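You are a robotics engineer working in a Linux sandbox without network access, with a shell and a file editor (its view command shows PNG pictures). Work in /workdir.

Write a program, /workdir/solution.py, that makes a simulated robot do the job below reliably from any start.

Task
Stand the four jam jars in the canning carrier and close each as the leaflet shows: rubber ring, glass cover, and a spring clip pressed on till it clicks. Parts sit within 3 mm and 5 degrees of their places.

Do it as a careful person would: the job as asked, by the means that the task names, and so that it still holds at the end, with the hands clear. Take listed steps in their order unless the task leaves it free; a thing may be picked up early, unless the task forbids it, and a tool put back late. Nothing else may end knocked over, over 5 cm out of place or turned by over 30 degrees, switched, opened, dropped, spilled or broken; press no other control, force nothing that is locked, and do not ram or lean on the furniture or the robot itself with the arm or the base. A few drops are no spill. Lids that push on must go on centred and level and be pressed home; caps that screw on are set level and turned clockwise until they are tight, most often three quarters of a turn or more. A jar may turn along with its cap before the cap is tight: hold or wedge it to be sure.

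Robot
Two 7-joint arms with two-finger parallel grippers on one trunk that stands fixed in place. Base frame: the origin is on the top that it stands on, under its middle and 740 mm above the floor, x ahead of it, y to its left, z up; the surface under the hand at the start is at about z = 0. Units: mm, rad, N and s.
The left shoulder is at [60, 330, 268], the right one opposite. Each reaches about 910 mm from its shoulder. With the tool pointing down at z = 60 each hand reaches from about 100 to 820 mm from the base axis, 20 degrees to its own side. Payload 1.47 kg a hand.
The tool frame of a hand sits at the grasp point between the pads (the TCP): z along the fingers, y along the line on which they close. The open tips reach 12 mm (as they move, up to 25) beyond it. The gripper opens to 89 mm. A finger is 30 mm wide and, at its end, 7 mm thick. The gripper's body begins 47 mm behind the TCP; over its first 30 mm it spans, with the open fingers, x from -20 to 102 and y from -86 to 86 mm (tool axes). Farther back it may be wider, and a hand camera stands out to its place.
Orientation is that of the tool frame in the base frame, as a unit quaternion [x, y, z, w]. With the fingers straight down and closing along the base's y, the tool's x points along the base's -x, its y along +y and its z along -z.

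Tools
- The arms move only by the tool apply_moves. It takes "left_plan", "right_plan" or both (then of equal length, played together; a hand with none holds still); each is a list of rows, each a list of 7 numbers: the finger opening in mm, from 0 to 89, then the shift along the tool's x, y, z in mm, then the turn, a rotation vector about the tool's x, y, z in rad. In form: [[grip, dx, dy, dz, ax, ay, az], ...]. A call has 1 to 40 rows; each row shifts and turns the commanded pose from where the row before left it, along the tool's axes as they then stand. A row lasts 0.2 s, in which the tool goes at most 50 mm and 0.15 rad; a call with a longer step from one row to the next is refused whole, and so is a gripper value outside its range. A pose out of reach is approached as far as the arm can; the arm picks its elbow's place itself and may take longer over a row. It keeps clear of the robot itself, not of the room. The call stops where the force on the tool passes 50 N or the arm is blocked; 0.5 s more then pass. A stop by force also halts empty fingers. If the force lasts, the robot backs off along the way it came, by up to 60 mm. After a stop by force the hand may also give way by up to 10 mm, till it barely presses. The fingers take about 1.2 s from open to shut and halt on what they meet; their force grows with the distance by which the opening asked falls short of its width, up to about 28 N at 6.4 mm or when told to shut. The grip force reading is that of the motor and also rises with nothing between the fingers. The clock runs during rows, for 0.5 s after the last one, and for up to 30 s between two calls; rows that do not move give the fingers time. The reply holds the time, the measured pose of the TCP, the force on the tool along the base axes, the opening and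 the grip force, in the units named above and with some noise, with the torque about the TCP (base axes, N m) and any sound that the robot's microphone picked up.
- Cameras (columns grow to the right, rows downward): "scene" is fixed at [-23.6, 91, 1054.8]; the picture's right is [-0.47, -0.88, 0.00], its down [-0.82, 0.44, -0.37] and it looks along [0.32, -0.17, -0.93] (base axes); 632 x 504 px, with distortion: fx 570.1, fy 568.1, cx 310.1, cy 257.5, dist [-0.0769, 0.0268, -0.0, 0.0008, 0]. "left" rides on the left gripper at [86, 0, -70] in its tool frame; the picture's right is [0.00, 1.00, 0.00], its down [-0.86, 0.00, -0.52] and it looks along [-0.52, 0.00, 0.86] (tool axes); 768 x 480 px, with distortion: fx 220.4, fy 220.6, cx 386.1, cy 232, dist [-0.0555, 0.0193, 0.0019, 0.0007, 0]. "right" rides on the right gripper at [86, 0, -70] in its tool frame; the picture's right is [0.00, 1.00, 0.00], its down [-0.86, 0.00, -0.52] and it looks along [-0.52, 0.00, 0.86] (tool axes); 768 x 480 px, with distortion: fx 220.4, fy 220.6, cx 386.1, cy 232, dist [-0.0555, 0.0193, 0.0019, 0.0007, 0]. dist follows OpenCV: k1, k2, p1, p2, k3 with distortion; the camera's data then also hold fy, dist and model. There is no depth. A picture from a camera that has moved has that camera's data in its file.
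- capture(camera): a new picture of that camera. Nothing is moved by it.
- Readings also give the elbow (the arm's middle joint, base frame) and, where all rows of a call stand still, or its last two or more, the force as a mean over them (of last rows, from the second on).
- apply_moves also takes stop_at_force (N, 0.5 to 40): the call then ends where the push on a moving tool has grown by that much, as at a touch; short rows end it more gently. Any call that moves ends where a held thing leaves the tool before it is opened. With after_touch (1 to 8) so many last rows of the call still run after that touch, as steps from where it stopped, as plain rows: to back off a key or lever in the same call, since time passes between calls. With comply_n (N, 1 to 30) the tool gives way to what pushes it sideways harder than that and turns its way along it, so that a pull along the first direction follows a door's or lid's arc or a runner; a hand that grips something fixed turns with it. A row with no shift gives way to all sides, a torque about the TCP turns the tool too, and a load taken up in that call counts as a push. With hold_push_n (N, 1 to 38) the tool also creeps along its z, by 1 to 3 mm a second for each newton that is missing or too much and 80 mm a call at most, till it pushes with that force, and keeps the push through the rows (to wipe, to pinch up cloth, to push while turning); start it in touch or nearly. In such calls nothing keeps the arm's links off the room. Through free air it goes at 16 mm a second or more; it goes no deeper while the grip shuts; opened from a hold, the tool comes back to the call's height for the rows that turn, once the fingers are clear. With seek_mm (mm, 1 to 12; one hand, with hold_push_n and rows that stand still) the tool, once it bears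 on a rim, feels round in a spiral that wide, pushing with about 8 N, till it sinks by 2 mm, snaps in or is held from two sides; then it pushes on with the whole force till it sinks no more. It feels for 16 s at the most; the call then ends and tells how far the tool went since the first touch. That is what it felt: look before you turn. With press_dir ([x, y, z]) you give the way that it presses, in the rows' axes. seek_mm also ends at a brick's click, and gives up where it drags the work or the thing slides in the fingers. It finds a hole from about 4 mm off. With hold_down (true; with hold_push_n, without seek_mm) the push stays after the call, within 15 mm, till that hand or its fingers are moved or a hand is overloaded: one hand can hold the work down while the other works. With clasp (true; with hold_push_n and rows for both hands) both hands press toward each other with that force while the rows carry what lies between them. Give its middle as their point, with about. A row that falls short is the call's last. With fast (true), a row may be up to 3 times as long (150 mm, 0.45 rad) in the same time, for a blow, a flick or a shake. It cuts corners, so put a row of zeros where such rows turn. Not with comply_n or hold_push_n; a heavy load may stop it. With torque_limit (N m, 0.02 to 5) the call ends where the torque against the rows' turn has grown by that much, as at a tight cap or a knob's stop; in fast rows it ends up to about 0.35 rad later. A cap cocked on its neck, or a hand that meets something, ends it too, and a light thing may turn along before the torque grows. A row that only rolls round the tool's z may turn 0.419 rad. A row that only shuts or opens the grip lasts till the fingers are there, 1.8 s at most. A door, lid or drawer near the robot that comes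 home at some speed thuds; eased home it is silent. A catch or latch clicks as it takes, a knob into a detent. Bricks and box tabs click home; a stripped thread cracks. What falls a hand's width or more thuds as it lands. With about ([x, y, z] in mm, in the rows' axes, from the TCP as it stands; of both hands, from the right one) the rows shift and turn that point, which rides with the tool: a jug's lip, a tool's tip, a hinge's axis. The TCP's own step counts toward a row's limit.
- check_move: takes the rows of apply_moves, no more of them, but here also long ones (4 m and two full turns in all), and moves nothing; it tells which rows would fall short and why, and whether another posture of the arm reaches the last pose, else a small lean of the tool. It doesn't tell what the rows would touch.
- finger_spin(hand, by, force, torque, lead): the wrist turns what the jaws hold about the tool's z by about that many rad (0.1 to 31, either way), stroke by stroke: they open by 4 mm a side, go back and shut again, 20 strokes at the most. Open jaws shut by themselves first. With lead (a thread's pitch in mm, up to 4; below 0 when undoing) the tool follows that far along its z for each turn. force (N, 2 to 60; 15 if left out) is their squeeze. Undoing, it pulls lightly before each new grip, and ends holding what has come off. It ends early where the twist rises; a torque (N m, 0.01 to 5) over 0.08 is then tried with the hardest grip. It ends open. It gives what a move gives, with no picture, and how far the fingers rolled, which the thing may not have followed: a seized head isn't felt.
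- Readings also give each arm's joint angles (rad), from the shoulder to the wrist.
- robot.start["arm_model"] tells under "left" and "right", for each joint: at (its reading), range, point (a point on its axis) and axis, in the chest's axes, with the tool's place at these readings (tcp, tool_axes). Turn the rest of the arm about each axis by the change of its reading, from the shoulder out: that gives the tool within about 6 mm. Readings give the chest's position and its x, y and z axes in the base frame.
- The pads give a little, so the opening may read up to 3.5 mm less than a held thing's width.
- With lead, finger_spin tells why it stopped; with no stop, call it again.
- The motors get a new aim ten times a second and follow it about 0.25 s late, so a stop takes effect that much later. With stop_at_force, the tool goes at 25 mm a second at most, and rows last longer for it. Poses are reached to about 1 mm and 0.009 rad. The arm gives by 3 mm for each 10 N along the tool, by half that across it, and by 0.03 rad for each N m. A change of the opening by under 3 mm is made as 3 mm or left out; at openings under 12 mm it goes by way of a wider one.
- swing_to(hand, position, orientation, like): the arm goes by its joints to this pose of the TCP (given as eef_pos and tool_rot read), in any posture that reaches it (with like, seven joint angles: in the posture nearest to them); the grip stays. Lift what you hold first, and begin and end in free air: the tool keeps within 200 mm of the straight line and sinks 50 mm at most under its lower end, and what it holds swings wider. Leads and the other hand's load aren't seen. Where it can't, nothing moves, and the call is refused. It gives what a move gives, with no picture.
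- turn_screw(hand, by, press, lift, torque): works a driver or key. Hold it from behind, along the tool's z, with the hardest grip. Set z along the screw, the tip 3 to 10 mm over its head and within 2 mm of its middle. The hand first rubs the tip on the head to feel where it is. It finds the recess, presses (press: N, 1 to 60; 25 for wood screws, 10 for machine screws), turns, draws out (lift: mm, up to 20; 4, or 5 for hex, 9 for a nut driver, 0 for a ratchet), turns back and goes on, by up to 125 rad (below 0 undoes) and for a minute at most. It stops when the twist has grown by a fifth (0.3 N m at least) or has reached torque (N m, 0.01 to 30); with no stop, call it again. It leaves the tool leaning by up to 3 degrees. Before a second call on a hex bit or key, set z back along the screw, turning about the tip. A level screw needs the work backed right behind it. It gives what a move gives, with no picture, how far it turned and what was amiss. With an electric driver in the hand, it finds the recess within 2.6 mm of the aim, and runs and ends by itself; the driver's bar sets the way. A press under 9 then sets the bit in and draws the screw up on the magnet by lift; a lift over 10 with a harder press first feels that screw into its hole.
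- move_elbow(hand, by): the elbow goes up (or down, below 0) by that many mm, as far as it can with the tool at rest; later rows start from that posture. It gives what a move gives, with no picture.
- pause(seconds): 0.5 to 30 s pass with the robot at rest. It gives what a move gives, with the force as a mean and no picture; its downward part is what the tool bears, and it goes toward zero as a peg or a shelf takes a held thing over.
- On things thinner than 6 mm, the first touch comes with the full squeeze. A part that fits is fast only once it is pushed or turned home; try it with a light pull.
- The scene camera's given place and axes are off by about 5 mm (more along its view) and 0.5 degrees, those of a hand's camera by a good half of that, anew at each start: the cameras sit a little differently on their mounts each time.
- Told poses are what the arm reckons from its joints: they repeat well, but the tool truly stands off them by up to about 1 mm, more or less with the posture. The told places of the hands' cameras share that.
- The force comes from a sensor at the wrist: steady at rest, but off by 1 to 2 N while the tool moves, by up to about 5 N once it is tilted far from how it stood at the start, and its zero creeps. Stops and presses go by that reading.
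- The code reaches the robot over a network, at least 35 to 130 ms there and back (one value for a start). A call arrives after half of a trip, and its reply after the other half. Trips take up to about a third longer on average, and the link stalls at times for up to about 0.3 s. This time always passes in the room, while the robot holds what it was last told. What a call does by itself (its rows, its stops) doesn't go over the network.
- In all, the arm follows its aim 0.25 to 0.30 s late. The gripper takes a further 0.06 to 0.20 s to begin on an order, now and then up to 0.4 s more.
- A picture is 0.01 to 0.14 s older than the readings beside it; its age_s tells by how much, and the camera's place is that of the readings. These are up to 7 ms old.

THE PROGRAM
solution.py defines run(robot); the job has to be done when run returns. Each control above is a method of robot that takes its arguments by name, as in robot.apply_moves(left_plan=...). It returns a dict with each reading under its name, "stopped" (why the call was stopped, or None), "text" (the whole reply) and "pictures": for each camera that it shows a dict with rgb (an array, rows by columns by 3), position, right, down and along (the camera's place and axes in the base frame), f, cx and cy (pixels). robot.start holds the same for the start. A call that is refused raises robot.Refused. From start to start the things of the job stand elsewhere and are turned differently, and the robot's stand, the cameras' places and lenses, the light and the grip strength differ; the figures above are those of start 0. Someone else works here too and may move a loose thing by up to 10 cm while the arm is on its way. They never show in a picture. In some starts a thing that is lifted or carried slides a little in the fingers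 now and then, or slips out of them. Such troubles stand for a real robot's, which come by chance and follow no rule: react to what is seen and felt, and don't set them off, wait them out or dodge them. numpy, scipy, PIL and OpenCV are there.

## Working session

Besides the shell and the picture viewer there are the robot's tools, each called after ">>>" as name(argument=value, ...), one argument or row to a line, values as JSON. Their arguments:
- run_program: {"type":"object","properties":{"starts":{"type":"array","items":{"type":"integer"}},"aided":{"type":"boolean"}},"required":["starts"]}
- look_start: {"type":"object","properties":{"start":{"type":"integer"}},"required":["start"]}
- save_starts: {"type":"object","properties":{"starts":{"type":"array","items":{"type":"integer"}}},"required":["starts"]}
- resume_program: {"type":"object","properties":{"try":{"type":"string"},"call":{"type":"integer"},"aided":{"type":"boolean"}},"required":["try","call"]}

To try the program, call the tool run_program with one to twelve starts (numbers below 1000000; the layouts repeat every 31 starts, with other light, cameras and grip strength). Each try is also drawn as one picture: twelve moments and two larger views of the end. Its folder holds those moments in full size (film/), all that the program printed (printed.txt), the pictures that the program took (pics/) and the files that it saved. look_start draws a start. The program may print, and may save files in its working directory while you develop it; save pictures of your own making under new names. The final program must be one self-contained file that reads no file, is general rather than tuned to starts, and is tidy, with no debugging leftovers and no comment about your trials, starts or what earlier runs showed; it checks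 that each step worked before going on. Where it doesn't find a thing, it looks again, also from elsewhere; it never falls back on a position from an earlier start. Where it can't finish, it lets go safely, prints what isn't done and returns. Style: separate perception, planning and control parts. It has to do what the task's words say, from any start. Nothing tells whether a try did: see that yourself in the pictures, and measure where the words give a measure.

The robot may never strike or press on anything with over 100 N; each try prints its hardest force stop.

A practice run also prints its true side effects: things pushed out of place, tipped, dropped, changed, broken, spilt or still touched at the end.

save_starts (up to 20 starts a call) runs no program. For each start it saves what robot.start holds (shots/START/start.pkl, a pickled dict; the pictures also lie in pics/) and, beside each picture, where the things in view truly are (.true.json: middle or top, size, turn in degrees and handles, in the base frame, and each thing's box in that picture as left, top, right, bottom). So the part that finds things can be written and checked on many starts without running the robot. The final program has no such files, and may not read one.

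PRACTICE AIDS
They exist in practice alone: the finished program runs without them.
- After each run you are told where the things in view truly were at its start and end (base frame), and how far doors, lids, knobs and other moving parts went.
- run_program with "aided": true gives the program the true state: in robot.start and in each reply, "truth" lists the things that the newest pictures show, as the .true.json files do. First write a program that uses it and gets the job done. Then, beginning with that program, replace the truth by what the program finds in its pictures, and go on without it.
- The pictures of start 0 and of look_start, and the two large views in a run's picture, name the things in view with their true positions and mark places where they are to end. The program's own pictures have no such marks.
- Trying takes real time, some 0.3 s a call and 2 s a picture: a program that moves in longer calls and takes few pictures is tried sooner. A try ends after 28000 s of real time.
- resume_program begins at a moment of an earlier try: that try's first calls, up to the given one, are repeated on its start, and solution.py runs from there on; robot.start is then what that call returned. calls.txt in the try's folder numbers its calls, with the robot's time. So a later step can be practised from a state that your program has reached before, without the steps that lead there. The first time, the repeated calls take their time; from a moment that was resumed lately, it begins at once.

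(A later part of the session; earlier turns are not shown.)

```bash
cd /workdir; cat src/c_parts.py src/d3_outline.py
```

```text
# ======================================================================================
# The parts: sizes, and the ways to hold them
# ======================================================================================

@dataclass(eq=False)
class Kind:
    name: str
    posts: list  # upright cylinders (x, y, radius, top) that fill the part
    turns: tuple  # spins that leave it looking the same
    bulk: np.ndarray = None  # balls (x, y, z, radius) that wrap it while it is carried
    seat: float = 0  # height of its frame when it is in its place
    rim: float = 0  # how far over its place it would catch on what it goes into or on to
    home: float = 0  # how far over its place it may come to rest if it has not caught there
    hover: float = 0  # how far over it, or over its place, the hand stops to look

    @property
    def top(self):
        return max(post[3] for post in self.posts)


@dataclass(eq=False)
class Thing:
    kind: Kind
    pose: np.ndarray
    cost: float = 0.0  # for a place that a part may be put: the effort left from there
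    stack: list = None  # for a part or a place in the carrier: the parts that sit well in that pocket
    examined: bool = False  # whether it has been looked at from several sides where it now is

    @property
    def middle(self):
        return carry(self.pose, [(-18 * (self.kind is LYING_CLIP), 0, 0)])[0, :2]


@dataclass(eq=False)
class Grip:
    hold: np.ndarray  # the tool in the part's frame
    width: float
    opening: float
    cost: float
    final: bool = True  # whether the part can be put in its place with it
    beyond: float = 4  # how far past its expected height the part may be lowered to find the bench
    overlap: float = 1  # how far the balls of the hand may reach into those of other things
    let_go: np.ndarray = field(default_factory=shift)  # the held part as it is let go, in the frame that it then takes

    @property
    def corners(self):
        """The outer corners of the fingertips in the tool's frame."""
        return [(x, y, tip_reach(self.width)) for x in (-FINGER_HALF_WIDTH, FINGER_HALF_WIDTH)
                for y in (-self.opening / 2 - 5, self.opening / 2 + 5)]

    @property
    def floor(self):
        """The height of the fingers' lowest corner in the part's frame."""
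        return carry(self.hold, self.corners)[:, 2].min()


POCKETS = [(x, y) for x in (42.7, -42.7) for y in (42.7, -42.7)]  # the carrier's handles lie on its x axis
POCKET_RADIUS, POCKET_RIM = 31, 25
RACK_TOP = 15
ANY_TURN = tuple(range(0, 360, 15))
CLIP_HALF = [(30.5, 0), (27.8, 3.5), (29.2, 6), (29.2, 26.3), (11, 26.3), (8.5, 35.5), (0, 36.5)]
CLIP_PROFILE = np.array([(0, y, z) for y, z in CLIP_HALF] + [(0, -y, z) for y, z in CLIP_HALF[-2::-1]])
JAR_LAID = shift(-37.5, 0, 27) @ pitch(90)  # the jar's frame in that of a lying jar, whose mouth points to +x
CLIP_LAID = shift(z=7) @ pitch(-90)  # the clip's frame in that of a lying clip, whose hump points to -x
CLIP_UPTURNED = shift(z=37) @ pitch(180)  # and in that of a clip that rests on its hump

CARRIER = Kind("carrier", [(0, 0, 98, 5)] + [(x, y, POCKET_RADIUS + 1.5, POCKET_RIM) for x, y in POCKETS]
               + [(x, y, 7, 65) for x in (-99, 99) for y in range(-20, 21, 8)], (0, 180))
RACK = Kind("rack", [(x, y, 4, RACK_TOP) for x in (-11, 11) for y in range(-42, 43, 7)]
            + [(x, y, 16, 5) for x in (-30, 0, 30) for y in (-30, 0, 30)], (0,))  # as much as lies under one ring
JAR = Kind("jar", [(0, 0, 27, 68), (0, 0, 20.5, 75)], ANY_TURN, seat=5, rim=20, home=5, hover=105,
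           bulk=np.vstack([balls_at(circle(18, 6, 8), 9), balls_at([(0, 0, 25), (0, 0, 42), (0, 0, 58)], 27)]))
LYING_JAR = Kind("jar", [(x, y, 15, 54) for x in (-24, 0, 24) for y in (-13, 13)], (0,), hover=90,
                 bulk=placed_balls(JAR_LAID, JAR.bulk))
RING = Kind("ring", [(0, 0, 27.3, 3), (-31, 0, 5, 3)], (0,), seat=73, rim=7, home=3, hover=55,
            bulk=balls_at(circle(24.3, 1.5, 30), 3.5))  # its tab points to -x
COVER = Kind("cover", [(0, 0, 27.5, 12)], ANY_TURN, seat=76, rim=4, home=1.5, hover=60,
             bulk=np.vstack([balls_at(circle(21, 6, 12), 8), [(0, 0, 10, 15)]]))
UPTURNED_COVER = replace(COVER, seat=0)
CLIP = Kind("clip", [(0, y, 8, 37 if abs(y) < 10 else 28) for y in (-23, -14, -4, 4, 14, 23)], (0, 180),
            seat=63, rim=25, home=12, hover=75, bulk=balls_at(along(CLIP_PROFILE, 9)[0], 7))  # its legs are at +y, -y
LYING_CLIP = Kind("clip", [(x, y, 5, 14) for x, y, _ in carry(CLIP_LAID, along(CLIP_PROFILE, 9)[0])], (0,),
                  hover=65, bulk=placed_balls(CLIP_LAID, CLIP.bulk))
UPTURNED_CLIP = Kind("clip", [(0, y, 8, 37 if abs(y) > 20 else 11) for y in (-24, -12, 0, 12, 24)], (0, 180),
                     hover=70, bulk=placed_balls(CLIP_UPTURNED, CLIP.bulk))
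STEPS = (JAR, RING, COVER, CLIP)
AS_IT_STANDS = {LYING_CLIP: CLIP_LAID, UPTURNED_CLIP: CLIP_UPTURNED}
RIGHTED_FROM = {JAR: LYING_JAR, COVER: UPTURNED_COVER, CLIP: LYING_CLIP, LYING_CLIP: UPTURNED_CLIP}


def dipped(lead, height, dip=14):
    """A ring over its place, its far side so far ahead of that and so high, and its tab raised."""
    return shift(27.3 + lead, 0, height) @ pitch(dip) @ shift(-27.3)


def make_grip(point, tilt, width, opening, depth=None, floor=None, across=0.0, yaw=0.0, cost=0.0, **more):
    """Pads on both sides of a point, either a given depth past it or down to a given height.

    With a tilt above zero the hand leans away from its camera.
    """
    if depth is None:
        angle = np.radians(tilt)
        depth = (point[2] - floor - FINGER_HALF_WIDTH * abs(np.sin(angle)) - across * np.sin(angle)) / np.cos(angle)
    hold = shift(*point) @ spin(yaw) @ DOWNWARD @ pitch(tilt) @ shift(-across, 0, depth - tip_reach(width))
    return Grip(hold, width, opening, cost, **more)


def low_grip(point, tilt, width, opening, floor, **more):
    """A grip on a flat part, which a leaning finger meets with its lower corner."""
    return make_grip(point, tilt, width, opening, floor=floor, across=np.clip(-tilt / 3, -9, 9), **more)


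def flipping_grip():
    """Turned on to its edge and a little farther, and let go there, an upturned cover falls over the right way up."""
    tipped = pitch(110) @ shift(z=-6)
    rim = carry(tipped, circle(27.5, 12))
    foot = rim[rim[:, 2].argmin()]
    return low_grip((0, 0, 10), 65, 55, 72, 2.5, beyond=0, let_go=shift(-27.5, 0, 3) @ shift(*-foot) @ tipped)


def wall_grip(angle):
    """A leaning grip on the wall of a ring, to fetch one that lies too far out to be taken by its tab."""
    wall = carry(spin(angle), [(0, 24.3, 1.5)])[0]
    return make_grip(wall, 30, 6, 22, floor=0, across=-12, yaw=angle, cost=8, final=False, beyond=2)


TILTS = (0, 15, -15, 30, -30, 45)
GRIPS = {
    JAR: [make_grip((0, 0, 66), tilt, 54, 78, depth=24, cost=abs(tilt) / 8 + 3 * (tilt < 0))
          for tilt in TILTS],
    RING: [make_grip((-29.2, 0, 3), tilt, 10, 20, floor=floor, across=FINGER_HALF_WIDTH, cost=cost, beyond=0)
           for tilt, floor, cost in ((0, -3, 0), (-8, -3.5, 0), (-18, -3.5, 3), (10, -7.5, 3), (-32, -3.5, 6),
                                     (0, 0, 7), (-8, 0, 7), (-20, 0, 9))]
    + [wall_grip(angle) for angle in range(135, 406, 45)],
    COVER: [low_grip((0, 0, 10), tilt, 55, 72, 2.5, cost=abs(tilt) / 6) for tilt in TILTS],
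    CLIP: [make_grip((0, 0, 32), 0, 21.6, 32, floor=28.3, beyond=-1)],
    LYING_CLIP: sorted([low_grip((-15, 0, 10), tilt, 61, 76, 2, yaw=yaw, cost=abs(tilt) / 10)
                        for tilt in TILTS for yaw in (0, 180)]
                       + [low_grip((-31.7, 0, 10), tilt, 10.5, 26, 2, yaw=yaw, cost=2 + abs(tilt) / 10)
                          for tilt in TILTS for yaw in (90, 270)]
                       + [low_grip((-9, y, 10), tilt, 3, 22, 2, yaw=yaw, cost=8 + abs(tilt) / 10)
                          for y in (-29.2, 29.2) for tilt in (0, 20) for yaw in (0, 180)], key=lambda grip: grip.cost),
}
GRIPS[LYING_JAR] = [make_grip((0, 0, 27), tilt, 54, 78, depth=12, yaw=yaw, cost=abs(tilt) / 8)
                    for tilt in TILTS for yaw in (0, 180)]
GRIPS[UPTURNED_COVER] = GRIPS[COVER]
GRIPS[UPTURNED_CLIP] = [low_grip((0, 0, 30), tilt, 61, 76, 18, cost=abs(tilt) / 10) for tilt in TILTS]
RIGHTING_GRIPS = {
    # Taken by its middle with the hand leaning over its mouth, a lying jar can be stood up.
    LYING_JAR: [make_grip((3, 0, 27), tilt, 54, 78, depth=12, yaw=180 * (tilt > 0), cost=cost, let_go=inv(JAR_LAID))
                for tilt, cost in ((55, 0), (-30, 0), (45, 1), (-20, 2))],
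    # Taken by its legs with the hand leaning over its hump, a lying clip can be turned on to its feet.
    LYING_CLIP: [make_grip((-21, 0, 1.5), tilt, 61, 76, depth=0, across=-FINGER_HALF_WIDTH, cost=cost,
                           let_go=inv(CLIP_LAID)) for tilt, cost in ((55, 0), (62, 1))],
    # Tipped well over and let go, an upturned clip falls on its side.
    UPTURNED_CLIP: [low_grip((0, 0, 30), tilt, 61, 76, 20, yaw=180, cost=abs(tilt) / 10, beyond=0,
                             let_go=shift(-36, 0, 1) @ pitch(50) @ shift(-7)) for tilt in (0, -15, -30, 15)],
    UPTURNED_COVER: [flipping_grip()],
}

# Where a part that lies any way round can be pinched: the width there, and frames whose y is the line of closing.
ROUND_ABOUT = [spin(turn) for turn in range(0, 360, 20)]
PINCHES = {
    RING: {3: [turn @ shift(24.3, 0, 1.5) @ roll(90) for turn in ROUND_ABOUT],
           6: [turn @ shift(0, 24.3, 1.5) for turn in ROUND_ABOUT]},
    COVER: {12: [turn @ shift(25, 0, 6) @ roll(90) for turn in ROUND_ABOUT],
            55: [turn @ shift(z=6) for turn in ROUND_ABOUT[:9]]},
    CLIP: {3: [shift(0, y, z) for y in (-29.2, 29.2) for z in (8, 18)]
           + [shift(0, y, 26.3) @ roll(90) for y in (-20, 20)],
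           14: [shift(*point) @ spin(90) for point in along(CLIP_PROFILE, 10)[0]],
           21.6: [shift(z=32)], 61: [shift(z=10), shift(z=20)]},
}


# ---- measuring a part from near by: its outline is moved until it lies on the picture's edges

ORANGE, LIGHT_ORANGE, GREEN, GREY = (1, -1, 0), (1.3, -0.9, 0), (-1, 1, 0), (-0.6, 0, 1)
BRIGHT, DARK, DARK_JAM, ANY_COLOUR = (0.3, 0.4, 0.3), (-0.3, -0.4, -0.3), (-0.15, -1.2, 0.5), (0, 0, 0)


def edge(points, normals, colour, drop=0.0, line=False, smooth=False):
    """Rows of an outline: point, outward normal, colour of the inside, drop, smoothness and inset.

    Where a wall faces the camera, its edge is seen at its foot, which lies lower by drop.
    A line has the colour on itself instead of on one side. A smooth wall has an edge only where the view grazes it.
    """
    normals = np.broadcast_to(normals, np.shape(points))
    return np.c_[points, normals, np.tile([*colour, drop, smooth, not line], (len(points), 1))]


def round_edge(radius, z, colour, drop=0.0, sense=1):
    return edge(circle(radius, z), sense * circle(1, 0), colour, drop)


def straight_edges(corners, colour, spacing=1.5, up=(0, 0, 1), **more):
    """Edges along the corners, with the part on their left as seen from above."""
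    points, directions = along(corners, spacing)
    return edge(points, np.cross(directions, up), colour, **more)


def ring_outline(inner_colour, inner_drop):
    outer = round_edge(27.3, 3, ORANGE, drop=3)
    tab = straight_edges([(-27.5, 4.75, 3), (-35.5, 4.75, 3), (-35.5, -4.75, 3), (-27.5, -4.75, 3)], ORANGE, drop=3)
    return np.vstack([outer[outer[:, 0] > -26.6], round_edge(21.2, 3, inner_colour, inner_drop, sense=-1), tab, tab])


def lying_jar_outline():
    """The jam, which shows much better than the glass round it."""
    def rim(radius, z, slope=0):
        normals = circle(np.cos(np.radians(slope)), np.sin(np.radians(slope)), 36)
        return edge(circle(radius, z, 36), normals, DARK_JAM, smooth=True)

    corners = [(24.2, 3.8, range(-90, 0, 10)), (24.2, 63, range(10, 50, 10)), (17, 69.3, range(50, 100, 10))]
    outline = np.vstack([rim(24.2, z) for z in range(6, 63, 3)]
                        + [rim(radius, z, slope) for radius, z, slopes in corners for slope in slopes])
    return np.c_[carry(JAR_LAID, outline[:, :3]), outline[:, 3:6] @ JAR_LAID[:3, :3].T, outline[:, 6:]]


def lying_clip_outline():
    corners = carry(CLIP_LAID @ shift(7), CLIP_PROFILE)
    return np.vstack([straight_edges(way, GREY, line=True) for way in (corners, corners[::-1])])


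def clip_outline(pose):
    shoulder = [(7, 13, 27.3), (7, 29.5, 27.3), (-7, 29.5, 27.3), (-7, 13, 27.3)]
    foot = [(7, 30.5, 0), (-7, 30.5, 0)]
    leg, _ = along([(7, 29.2, 6), (7, 29.2, 26)])
    half = np.vstack([straight_edges(shoulder, ANY_COLOUR), straight_edges(foot, ANY_COLOUR),
                      straight_edges([(7, -8, 36.6), (7, 8, 36.6)], ANY_COLOUR),
                      edge(leg, (0, 1, 0), ANY_COLOUR), edge(leg * [-1, 1, 1], (0, 1, 0), ANY_COLOUR)])
    return np.vstack([edge(carry(side, half[:, :3]), half[:, 3:6] @ side[:3, :3].T, ANY_COLOUR)
                      for side in (pose, pose @ spin(180))])


def carrier_outline():
    holes = [edge(hole + circle(2.2, 0, 4), circle(1, 0, 4), DARK) for hole in HOLES]
    rims = [edge(circle(POCKET_RADIUS, POCKET_RIM) + (x, y, 0), sense * circle(1, 0), BRIGHT, line=True)
            for x, y in POCKETS for sense in (1, -1)]
    return np.vstack(holes + rims + [round_edge(97.5, 5.8, GREY, drop=5.8)])


JAR_TOP = np.vstack([round_edge(18, 74.7, ANY_COLOUR, drop=4.7, sense=-1), round_edge(20.6, 74.3, ANY_COLOUR, drop=5.5),
                     round_edge(27, 68.2, ANY_COLOUR, drop=2)])
OUTLINES = {
    CARRIER: carrier_outline(),
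    JAR: np.vstack([JAR_TOP, round_edge(27, 68.2, ANY_COLOUR, drop=65.5)]),
    LYING_JAR: lying_jar_outline(),
    RING: ring_outline(ORANGE, 3),
    COVER: np.vstack([round_edge(27.5, 11.1, GREEN), round_edge(27.5, 11.1, GREEN, drop=11)]),
    LYING_CLIP: lying_clip_outline(),
    CLIP: clip_outline(np.eye(4)),
    UPTURNED_CLIP: clip_outline(shift(z=0.6) @ CLIP_UPTURNED),
}
OUTLINES[UPTURNED_COVER] = OUTLINES[COVER]
# In the carrier, a pocket hides the foot of a jar, the jar's dark neck stands in the ring, and the ring shows through
# the cover.
SEATED_OUTLINES = {**OUTLINES, JAR: JAR_TOP, RING: ring_outline(LIGHT_ORANGE, -2.5),
                   COVER: round_edge(26.5, 12.8, (-0.6, 1.2, -0.3))}


def nudges(steps):
    """Small poses from rows of three shifts and three turns."""
    poses = np.tile(np.eye(4), (len(steps), 1, 1))
    poses[:, :3, :3] = Rotation.from_rotvec(steps[:, 3:], degrees=True).as_matrix()
    poses[:, :3, 3] = steps[:, :3]
    return poses


def lattice(counts):
    return np.stack(np.meshgrid(*(np.arange(-count, count + 1) for count in counts)), -1).reshape(-1, len(counts))


class Gauge:
    """Tells how well an outline near a pose lies on the edges of a view, seen at a given width."""

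    def __init__(self, view, outline, pose, width):
        eye = carry(inv(pose), view.pose[None, :3, 3])[0]
        rays = eye - outline[:, :3]
        facing = (rays * outline[:, 3:6]).sum(1) / np.linalg.norm(rays, axis=1)
        outline = np.c_[outline[:, :2], outline[:, 2] - outline[:, 9] * (facing > 0), outline[:, 3:]]
        outline = outline[outline[:, 10] * np.abs(facing) < 0.09]
        points, normals, inset = outline[:, :3], outline[:, 3:6], outline[:, 11:]
        inner, outer = points - width * inset * normals, points + width * (2 - inset) * normals
        seen = view.sees(carry(pose, inner)) & view.sees(carry(pose, outer))
        self.view, self.share_seen, self.is_line = view, seen.mean(), inset[seen, 0] == 0
        self.inner, self.outer, self.colours = inner[seen], outer[seen], outline[seen, 6:9].astype(np.float32)
        self.image = blur(view.log, max(0.6, 0.5 * width * view.camera.focus[0] / np.linalg.norm(eye)))

    def contrasts(self, poses, colour_blind=False):
        inner, outer = (lookup(self.image, self.view.project(carry(poses, spots)))
                        for spots in (self.inner, self.outer))
        step = inner - outer
        coloured = self.colours.any(1) & (self.is_line | (not colour_blind))
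        contrast = np.where(coloured, (step * self.colours).sum(-1), 0.6 * np.linalg.norm(step, axis=-1))
        return contrast / (np.abs(contrast) + 0.3)


def fit(views, outline, guess, leeway):
    """The pose near the guess that suits the views best, and how well it does, from 0 to 1.

    The leeway is given for the three shifts and the three turns, in the axes of the guess.
    """
    leeway = np.array(leeway, float)
    scale = np.repeat([1, np.degrees(1 / np.hypot(*outline[:, :2].T).mean())], 3)

    def judge_near(step, width, colour_blind=False):
        gauges = [Gauge(view, outline, guess @ nudges(step[None])[0], width) for view in views]
        gauges = [gauge for gauge in gauges if gauge.share_seen > 0.15]

        def judge(steps):
            contrasts = [gauge.contrasts(guess @ nudges(steps), colour_blind) for gauge in gauges]
            strain = ((steps / np.maximum(leeway, 1e-6)) ** 2).sum(1)
            return (np.hstack(contrasts).mean(1) if gauges else 0) - 0.02 * strain
        return judge

    def climb(step, judge, strides):
        for stride in strides:
            for _ in range(8):
                steps = np.clip(step + lattice((leeway > 0).astype(int)) * stride * scale, -leeway, leeway)
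                scores = judge(steps)
                if scores.max() <= scores[len(steps) // 2]:
                    break
                step = steps[scores.argmax()]
        return step, scores.max()

    def summit(step):
        step, _ = climb(step, judge_near(step, 1.6), [0.8])
        return climb(step, judge_near(step, 0.9), [0.5, 0.25])

    starts = [np.zeros(6)]
    if leeway[:3].max() > 3:
        steps = np.clip(lattice(np.ceil(leeway / scale / 2.5).astype(int)) * 2.5 * scale, -leeway, leeway)
        scores = judge_near(starts[0], 2.5)(steps)
        for _ in range(2):
            starts.append(steps[scores.argmax()])
            scores[np.abs((steps - starts[-1]) / scale).max(1) < 3] = -1
    step, score = max(map(summit, starts), key=lambda found: found[1])
    # Colours tell which edge is meant; where exactly it lies is told better by its whole contrast.
    step, _ = climb(step, judge_near(step, 0.6, colour_blind=True), [0.1])
    return guess @ nudges(step[None])[0], float(score)
```

```bash
cd /workdir; cat src/f_control.py; sed -n 1,150p src/e_planning.py
```

```text
# ======================================================================================
# Control
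# ======================================================================================

# Along the tool's x and y. Looking down at a slant, the camera tends to see a place a little too far along x.
NUDGES = [(x - 0.5, y) for x, y in ((0, 0), (-1.2, 0), (1.4, 0), (-0.5, 1.2), (-0.5, -1.2), (0.7, 1.2), (0.7, -1.2),
                                    (-2.6, 0), (2.8, 0))]
SIDEWAYS_GIVE = 0.15  # of the arm, in mm for each N
TOUCH = 0.8  # the least force that the arm at rest feels for sure, in N


class Trouble(Exception):
    """A step did not go as planned; it may be tried again after a fresh look."""


class Replan(Trouble):
    """A move cannot be made as planned, but nothing on the bench has gone astray."""


class Arm:
    """The motions and readings of one arm."""

    def __init__(self, robot, hand, planner):
        self.robot, self.hand, self.planner, self.chain = robot, hand, planner, planner.chains[hand]
        self.reading = robot.start
        self.aim, self.opening = self.pose, min(self.width, 88.0)  # what arm and fingers were last told
        self.station = self.pose  # where the last swing was to go
        self.kind = self.hold = self.span = None  # what the hand holds, how, and how wide that is
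        self.nudges = {}  # for each kind of part, the nudge that took the last one home
        self.clicked = False  # whether a click has been heard since the part was taken
        self.camera = HandCamera(robot.start["pictures"][hand], self.pose)

    def _read(self, name):
        return np.array(self.reading[f"{self.hand}_{name}"], float)

    @property
    def pose(self):
        return rigid(self._read("eef_pos"), Rotation.from_quat(self._read("tool_rot")))

    @property
    def posture(self):
        return self._read("joint angles")

    @property
    def width(self):
        return float(self._read("grip_width"))

    @property
    def force(self):
        return self._read("contact_force")

    def _take(self, reading):
        """Takes in the reply to a move, and tells whether the move was stopped."""
        self.reading, stop = reading, reading["stopped"] or ""
        self.clicked |= any(sound in str(reading.get("heard")) for sound in ("snap", "click"))
        if stop:
            self.aim = self.pose
        if self.kind and ("left the tool" in stop or self.width < self.span - 6.5):
            name, self.kind, self.hold = self.kind.name, None, None
            raise Trouble(f"a {name} slipped out of the fingers")
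        return bool(stop)

    def _play(self, rows, **options):
        return any(self._take(self.robot.apply_moves(**{f"{self.hand}_plan": rows[first:first + 40]}, **options))
                   for first in range(0, len(rows), 40))

    def glide(self, goal, step=25.0, touch=None):
        """Goes straight to the goal, or until the push grows by touch; tells whether it was stopped."""
        way = inv(self.aim) @ goal
        turn = Rotation.from_matrix(way[:3, :3]).as_rotvec()
        count = int(max(np.linalg.norm(way[:3, 3]) / step, np.linalg.norm(turn) / 0.1)) + 1
        rows = [[self.opening, *Rotation.from_rotvec(-turn * row / count).apply(way[:3, 3] / count).tolist(),
                 *(turn / count).tolist()] for row in range(count)]
        self.aim = goal
        return self._play(rows, **({"stop_at_force": touch} if touch else {}))

    def feel_down(self, goal):
        """Goes down to the goal; tells whether it met something, as it has if it stops twice at the same height."""
        last = np.inf
        while self.glide(goal, 5, touch=4):
            if self.pose[2, 3] > last - 1:
                return True
            last = self.pose[2, 3]
        return False

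    def descend(self, goal):
        """Goes down to a goal that should be in free air."""
        if self.feel_down(goal) and self.pose[2, 3] > goal[2, 3] + 2.5:
            raise Trouble("the hand met something on its way down")
        if np.linalg.norm(self.pose[:3, 3] - goal[:3, 3]) > 4.5:
            self.aim = self.pose
            self.planner.shun(self.hand, self.station)
            raise Replan("the arm fell short of its goal")

    def set_down(self, goal, beyond=0, firmly=2.5):
        """Lowers a part bit by bit until it stands, or a little past the goal; gives how far over the goal it is.

        Where the part meets a slope, the hand gives way to the side.
        """
        rest, height, aside = self.force, self.aim[2, 3] - goal[2, 3], np.zeros(2)
        while self.pose[2, 3] > goal[2, 3] - beyond and height > -beyond - 4:
            *sideways, load = self.force - rest
            on_slope = np.hypot(*sideways) > max(TOUCH, load / 2)
            if load > firmly + 3 * on_slope:
                break
            aside += 2 * SIDEWAYS_GIVE * on_slope * np.array(sideways)
            height -= 1.5 if load < TOUCH else 0.3 if on_slope else 0.7
            if self.glide(shift(*aside, height) @ goal):
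                raise Trouble("the hand met something on its way down")
        return self.pose[2, 3] - goal[2, 3]

    def put_down_here(self):
        """As a last resort, lowers what is held on to whatever lies under it."""
        with contextlib.suppress(Trouble):
            if self.kind:
                self.feel_down(shift(z=-self.aim[2, 3]) @ self.aim)

    def feel_home(self, goal):
        """Puts the held part on its place, and tries a little to each side until it is home; tells whether it is."""
        kind = self.kind
        for x, y in sorted(NUDGES, key=lambda nudge: nudge != self.nudges.get(kind)):
            nudged = beside(goal, x, y)
            self.glide(shift(z=kind.rim + 3) @ nudged)
            if kind is RING:
                home = self.hook_on(nudged @ inv(self.hold))
            else:
                home = self.set_down(nudged, beyond=3) < kind.home and (kind is not CLIP or self.press())
            if home:
                self.nudges[kind] = x, y
                return True
            self.glide(shift(z=kind.rim + 3) @ nudged)
        return False

    def hook_on(self, seat):
        """Dips a ring's far side behind the jar's neck and draws it back till it touches there, which centres it.

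        Then lowers its tab, and tells whether the ring has come down all round.
        """
        def give_way(ring):
            nonlocal seat
            self.glide(seat @ ring @ self.hold)
            push = self.force - rest
            if np.hypot(*push[:2]) > TOUCH:
                seat = shift(*1.5 * SIDEWAYS_GIVE * push[:2]) @ seat
            return push @ seat[:3, :3]

        self.glide(seat @ dipped(3.5, RING.rim + 2) @ self.hold)
        self.settle()
        rest = self.force
        height = 2 + self.set_down(seat @ dipped(3.5, 1) @ self.hold, firmly=TOUCH)
        for lead in np.arange(3.5, -2, -0.75):
            if give_way(dipped(lead, height))[0] > TOUCH:
                break
        return (all(give_way(dipped(lead, height, dip))[2] < 2 * TOUCH for dip in range(12, -1, -2))
                and self.set_down(seat @ shift(lead) @ self.hold) < RING.home)

    def press(self):
        """Pushes straight down, bit by bit, as hard as it may; then eases off, and tells whether a click was heard."""
        start, spot, rest = self.aim, self.pose[:2, 3], self.force - (0, 0, 2.5)
        depth, push, aside = 0, np.zeros(3), np.zeros(2)
        while not self.clicked and depth < 36 and push[2] < 46:
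            step = 2 if push[2] < 40 else 0.7
            aside *= (depth + 2 + step) / (depth + 2)
            depth += step
            if self.glide(shift(*aside, -depth) @ start):
                break
            # Under load the arm bends away sideways, the more the harder it pushes; the aim makes up for that.
            push = self.force - rest
            aside += 0.8 * (spot - self.pose[:2, 3] + SIDEWAYS_GIVE * push[:2])
        self.glide(shift(z=self.pose[2, 3] - start[2, 3]) @ start, step=3)
        self.settle()
        return self.clicked

    def rise(self, height):
        self.glide(shift(z=height) @ self.aim, step=15)

    def settle(self):
        self._play([[self.opening, 0, 0, 0, 0, 0, 0]] * 2)

    def fingers(self, opening):
        self.opening = float(opening)
        self.settle()

    def grasp(self, kind, grip, hold):
        """Shuts the fingers; tells whether they hold something as wide as the part."""
        self.fingers(max(0, grip.width - 12))
        if abs(self.width - grip.width) < 3.5:
            self.kind, self.hold, self.span, self.clicked = kind, hold, self.width, False
        return self.kind is not None

    def release(self, opening, rise):
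        self.kind = self.hold = None
        self.fingers(opening)
        self.rise(rise)

    def _swing(self, pose, posture, splits=2):
        """One swing; one that the arm turns down is tried in halves."""
        try:
            reading = self.robot.swing_to(hand=self.hand, position=pose[:3, 3].tolist(), like=posture.tolist(),
                                          orientation=Rotation.from_matrix(pose[:3, :3]).as_quat().tolist())
        except self.robot.Refused as refusal:
            if not splits:
                raise Replan(f"the arm refused a swing ({refusal})") from refusal
            halfway = (self.posture + posture) / 2
            self._swing(self.chain.forward(halfway[None])[0][0], halfway, splits - 1)
            self._swing(pose, posture, splits - 1)
        else:
            self.aim = pose
            if self._take(reading):
                raise Trouble("the arm was stopped in a swing")

    def travel(self, pose, posture):
        """Swings to a pose along a free way."""
        self.station = pose
        route = self.planner.route(self.hand, self.posture, posture, self.width, self.kind, self.hold)
        try:
            if route is None:
                raise Replan("there is no free way for the arm")
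            stations = np.vstack([np.linspace(a, b, int(np.abs(b - a)[:4].max() / 1.1) + 2)[1:]
                                  for a, b in zip(route, route[1:])])
            for tool, station in zip([*self.chain.forward(stations)[0][:-1], pose], stations):
                self._swing(tool, station)
        except Trouble:
            self.planner.shun(self.hand, pose)
            raise
        self.settle()

    def look_from(self, poses):
        """The view from one of the poses, or None if the hand can get to none of them."""
        viewpoint = self.planner.viewpoint(self.hand, poses, self.width)
        if viewpoint is None:
            return None
        try:
            self.travel(*viewpoint)
        except Trouble:
            return None
        return self.look()

    def look_around(self, spot, height, turns):
        """Views of a spot from near by."""
        views = (self.look_from(self.planner.vantages(self.hand, spot, height, turn)) for turn in turns)
        return [view for view in views if view]

    def look(self):
        picture = self.robot.capture(camera=self.hand)["pictures"][self.hand]
        return View(picture, self.camera, self.planner.robot_balls(self.hand, self.posture, self.pose, self.width))


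# ======================================================================================
# Planning
# ======================================================================================

TRANSIT_MARGIN = 15


class World:
    """What is known to stand on the bench, and how far a ball is from it."""

    def __init__(self):
        self.room = None
        self.carrier = None
        self.rack = []
        self.loose = []
        self.stacks = [[] for _ in POCKETS]
        self.on_bench = []  # spots that are known to lie on the bench
        self.tab_turn = 90

    def missing(self, kind):
        """How many places in the carrier still lack a part of this kind."""
        return sum(len(stack) <= STEPS.index(kind) for stack in self.stacks)

    def step(self):
        """The kind of part whose turn it is, or None when all are in their places."""
        return next(filter(self.missing, STEPS), None)

    def unseen(self, kind):
        """How many parts of this kind are neither in the carrier nor known to lie on the bench."""
        return self.missing(kind) - sum(part.kind.name == kind.name for part in self.loose)

    def remoteness(self, spots):
        """How far spots lie outside the part of the bench on which things have been seen."""
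        sides = ConvexHull(self.on_bench).equations
        return np.maximum(0, (spots @ sides[:, :2].T + sides[:, 2]).max(-1))

    def after(self, step):
        """The world as it will be when the steps up to this one are done, without the loose parts."""
        later = copy.copy(self)
        later.loose, later.stacks = [], [[] for _ in POCKETS]
        for kind, stack in itertools.product(STEPS[:STEPS.index(step) + 1], later.stacks):
            stack.append(later.seat(stack, kind))
        return later

    def seat(self, stack, kind):
        """The place of a part: clips run from handle to handle, and all tabs point to one side of that."""
        pocket = self.carrier.pose @ shift(*POCKETS[[own is stack for own in self.stacks].index(True)])
        spot = (stack[-1].pose if stack else pocket)[:2, 3]
        if kind is not RING:  # a ring has to follow its jar; other parts do not let the play of those under them add up
            spot = (spot + pocket[:2, 3]) / 2
        return Thing(kind, shift(*spot, kind.seat) @ spin(heading(pocket) + self.tab_turn), stack=stack)

    def open_places(self, kind):
        return [self.seat(stack, kind) for stack in self.stacks if len(stack) == STEPS.index(kind)]

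    def work_for(self, kind):
        """The parts of this kind that are to be moved next, and the places that they may go to."""
        parts = [part for part in self.loose if part.kind.name == kind.name]
        for part in parts:
            if part.stack is not None:
                return [part], [self.seat(part.stack, kind)]
        seats = self.open_places(kind)
        # A ring whose tab points at the next jar goes on before that jar's own ring is in the fingers' way.
        inward = [seat for seat in seats if apart(seat.pose @ shift(-42), self.carrier.pose) < 60]
        return parts, inward if kind is RING and inward else seats

    def load(self):
        """Balls that wrap what stands in the carrier."""
        return np.vstack([NO_BALLS] + [placed_balls(part.pose, part.kind.bulk) for part in sum(self.stacks, [])])

    def move_carrier(self, pose):
        for part in sum(self.stacks, []):
            part.pose = pose @ inv(self.carrier.pose) @ part.pose
        self.carrier.pose = pose

    def things(self):
        return [self.carrier] * (self.carrier is not None) + self.rack + self.loose + sum(self.stacks, [])

    def posts(self, without=()):
        posts = [np.zeros((0, 4))]
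        for thing in self.things():
            if thing not in without:
                own = np.array(thing.kind.posts, float)
                placed = carry(thing.pose, own[:, [0, 1, 3]])
                posts.append(np.c_[placed[:, :2], own[:, 2], placed[:, 2]])
        return np.vstack(posts)

    def gaps(self, balls, without=()):
        """For each set of balls, its least distance from the things and the room."""
        gaps = np.full(balls.shape[:2], np.inf) if self.room is None else self.room.gaps(balls) - 5
        low = balls[..., 2] - balls[..., 3] < 150
        posts, near = self.posts(without), balls[low]
        if len(posts) and len(near):
            beside = np.hypot(near[:, :1] - posts[:, 0], near[:, 1:2] - posts[:, 1]) - posts[:, 2]
            above = near[:, 2:3] - posts[:, 3]
            distance = np.where((beside > 0) & (above > 0), np.hypot(beside, above), np.maximum(beside, above))
            gaps[low] = np.minimum(gaps[low], distance.min(1) - near[:, 3])
        return gaps.min(1)


def load_balls(kind, hold):
    """The balls of a held part, if any, in the tool's frame."""
    return NO_BALLS if kind is None else placed_balls(inv(hold), kind.bulk)


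@dataclass
class Visit:
    """The hand stops over a thing or a place and goes straight down to it."""
    target: Thing
    pose: np.ndarray  # the part's pose, turned as the hand needs it
    hover: np.ndarray
    posture: np.ndarray
    cost: float


@dataclass
class Move:
    hand: str
    grip: Grip
    pick: Visit
    place: Visit
    cost: float


def cheapest(options):
    return min((option for option in options if option is not None), key=lambda option: option.cost, default=None)


def shortest_path(nodes, is_free):
    """The numbers of the nodes on the shortest way from the first to the second, or None."""
    queue, done = [(0.0, 0.0, [0])], set()
    while queue:
        _, length, path = heapq.heappop(queue)
        if path[-1] in done or (len(path) > 1 and not is_free(*path[-2:])):
            continue
        if path[-1] == 1:
            return path
        done.add(path[-1])
        lengths = length + 0.3 + np.linalg.norm(nodes - nodes[path[-1]], axis=1)
        for node in set(range(len(nodes))) - done:
            estimate = lengths[node] + np.linalg.norm(nodes[node] - nodes[1])
            heapq.heappush(queue, (estimate, lengths[node], path + [node]))
    return None


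class Planner:
    """Chooses hands, grips and ways. One arm works at a time while the other is parked."""

    def __init__(self, start, world):
```

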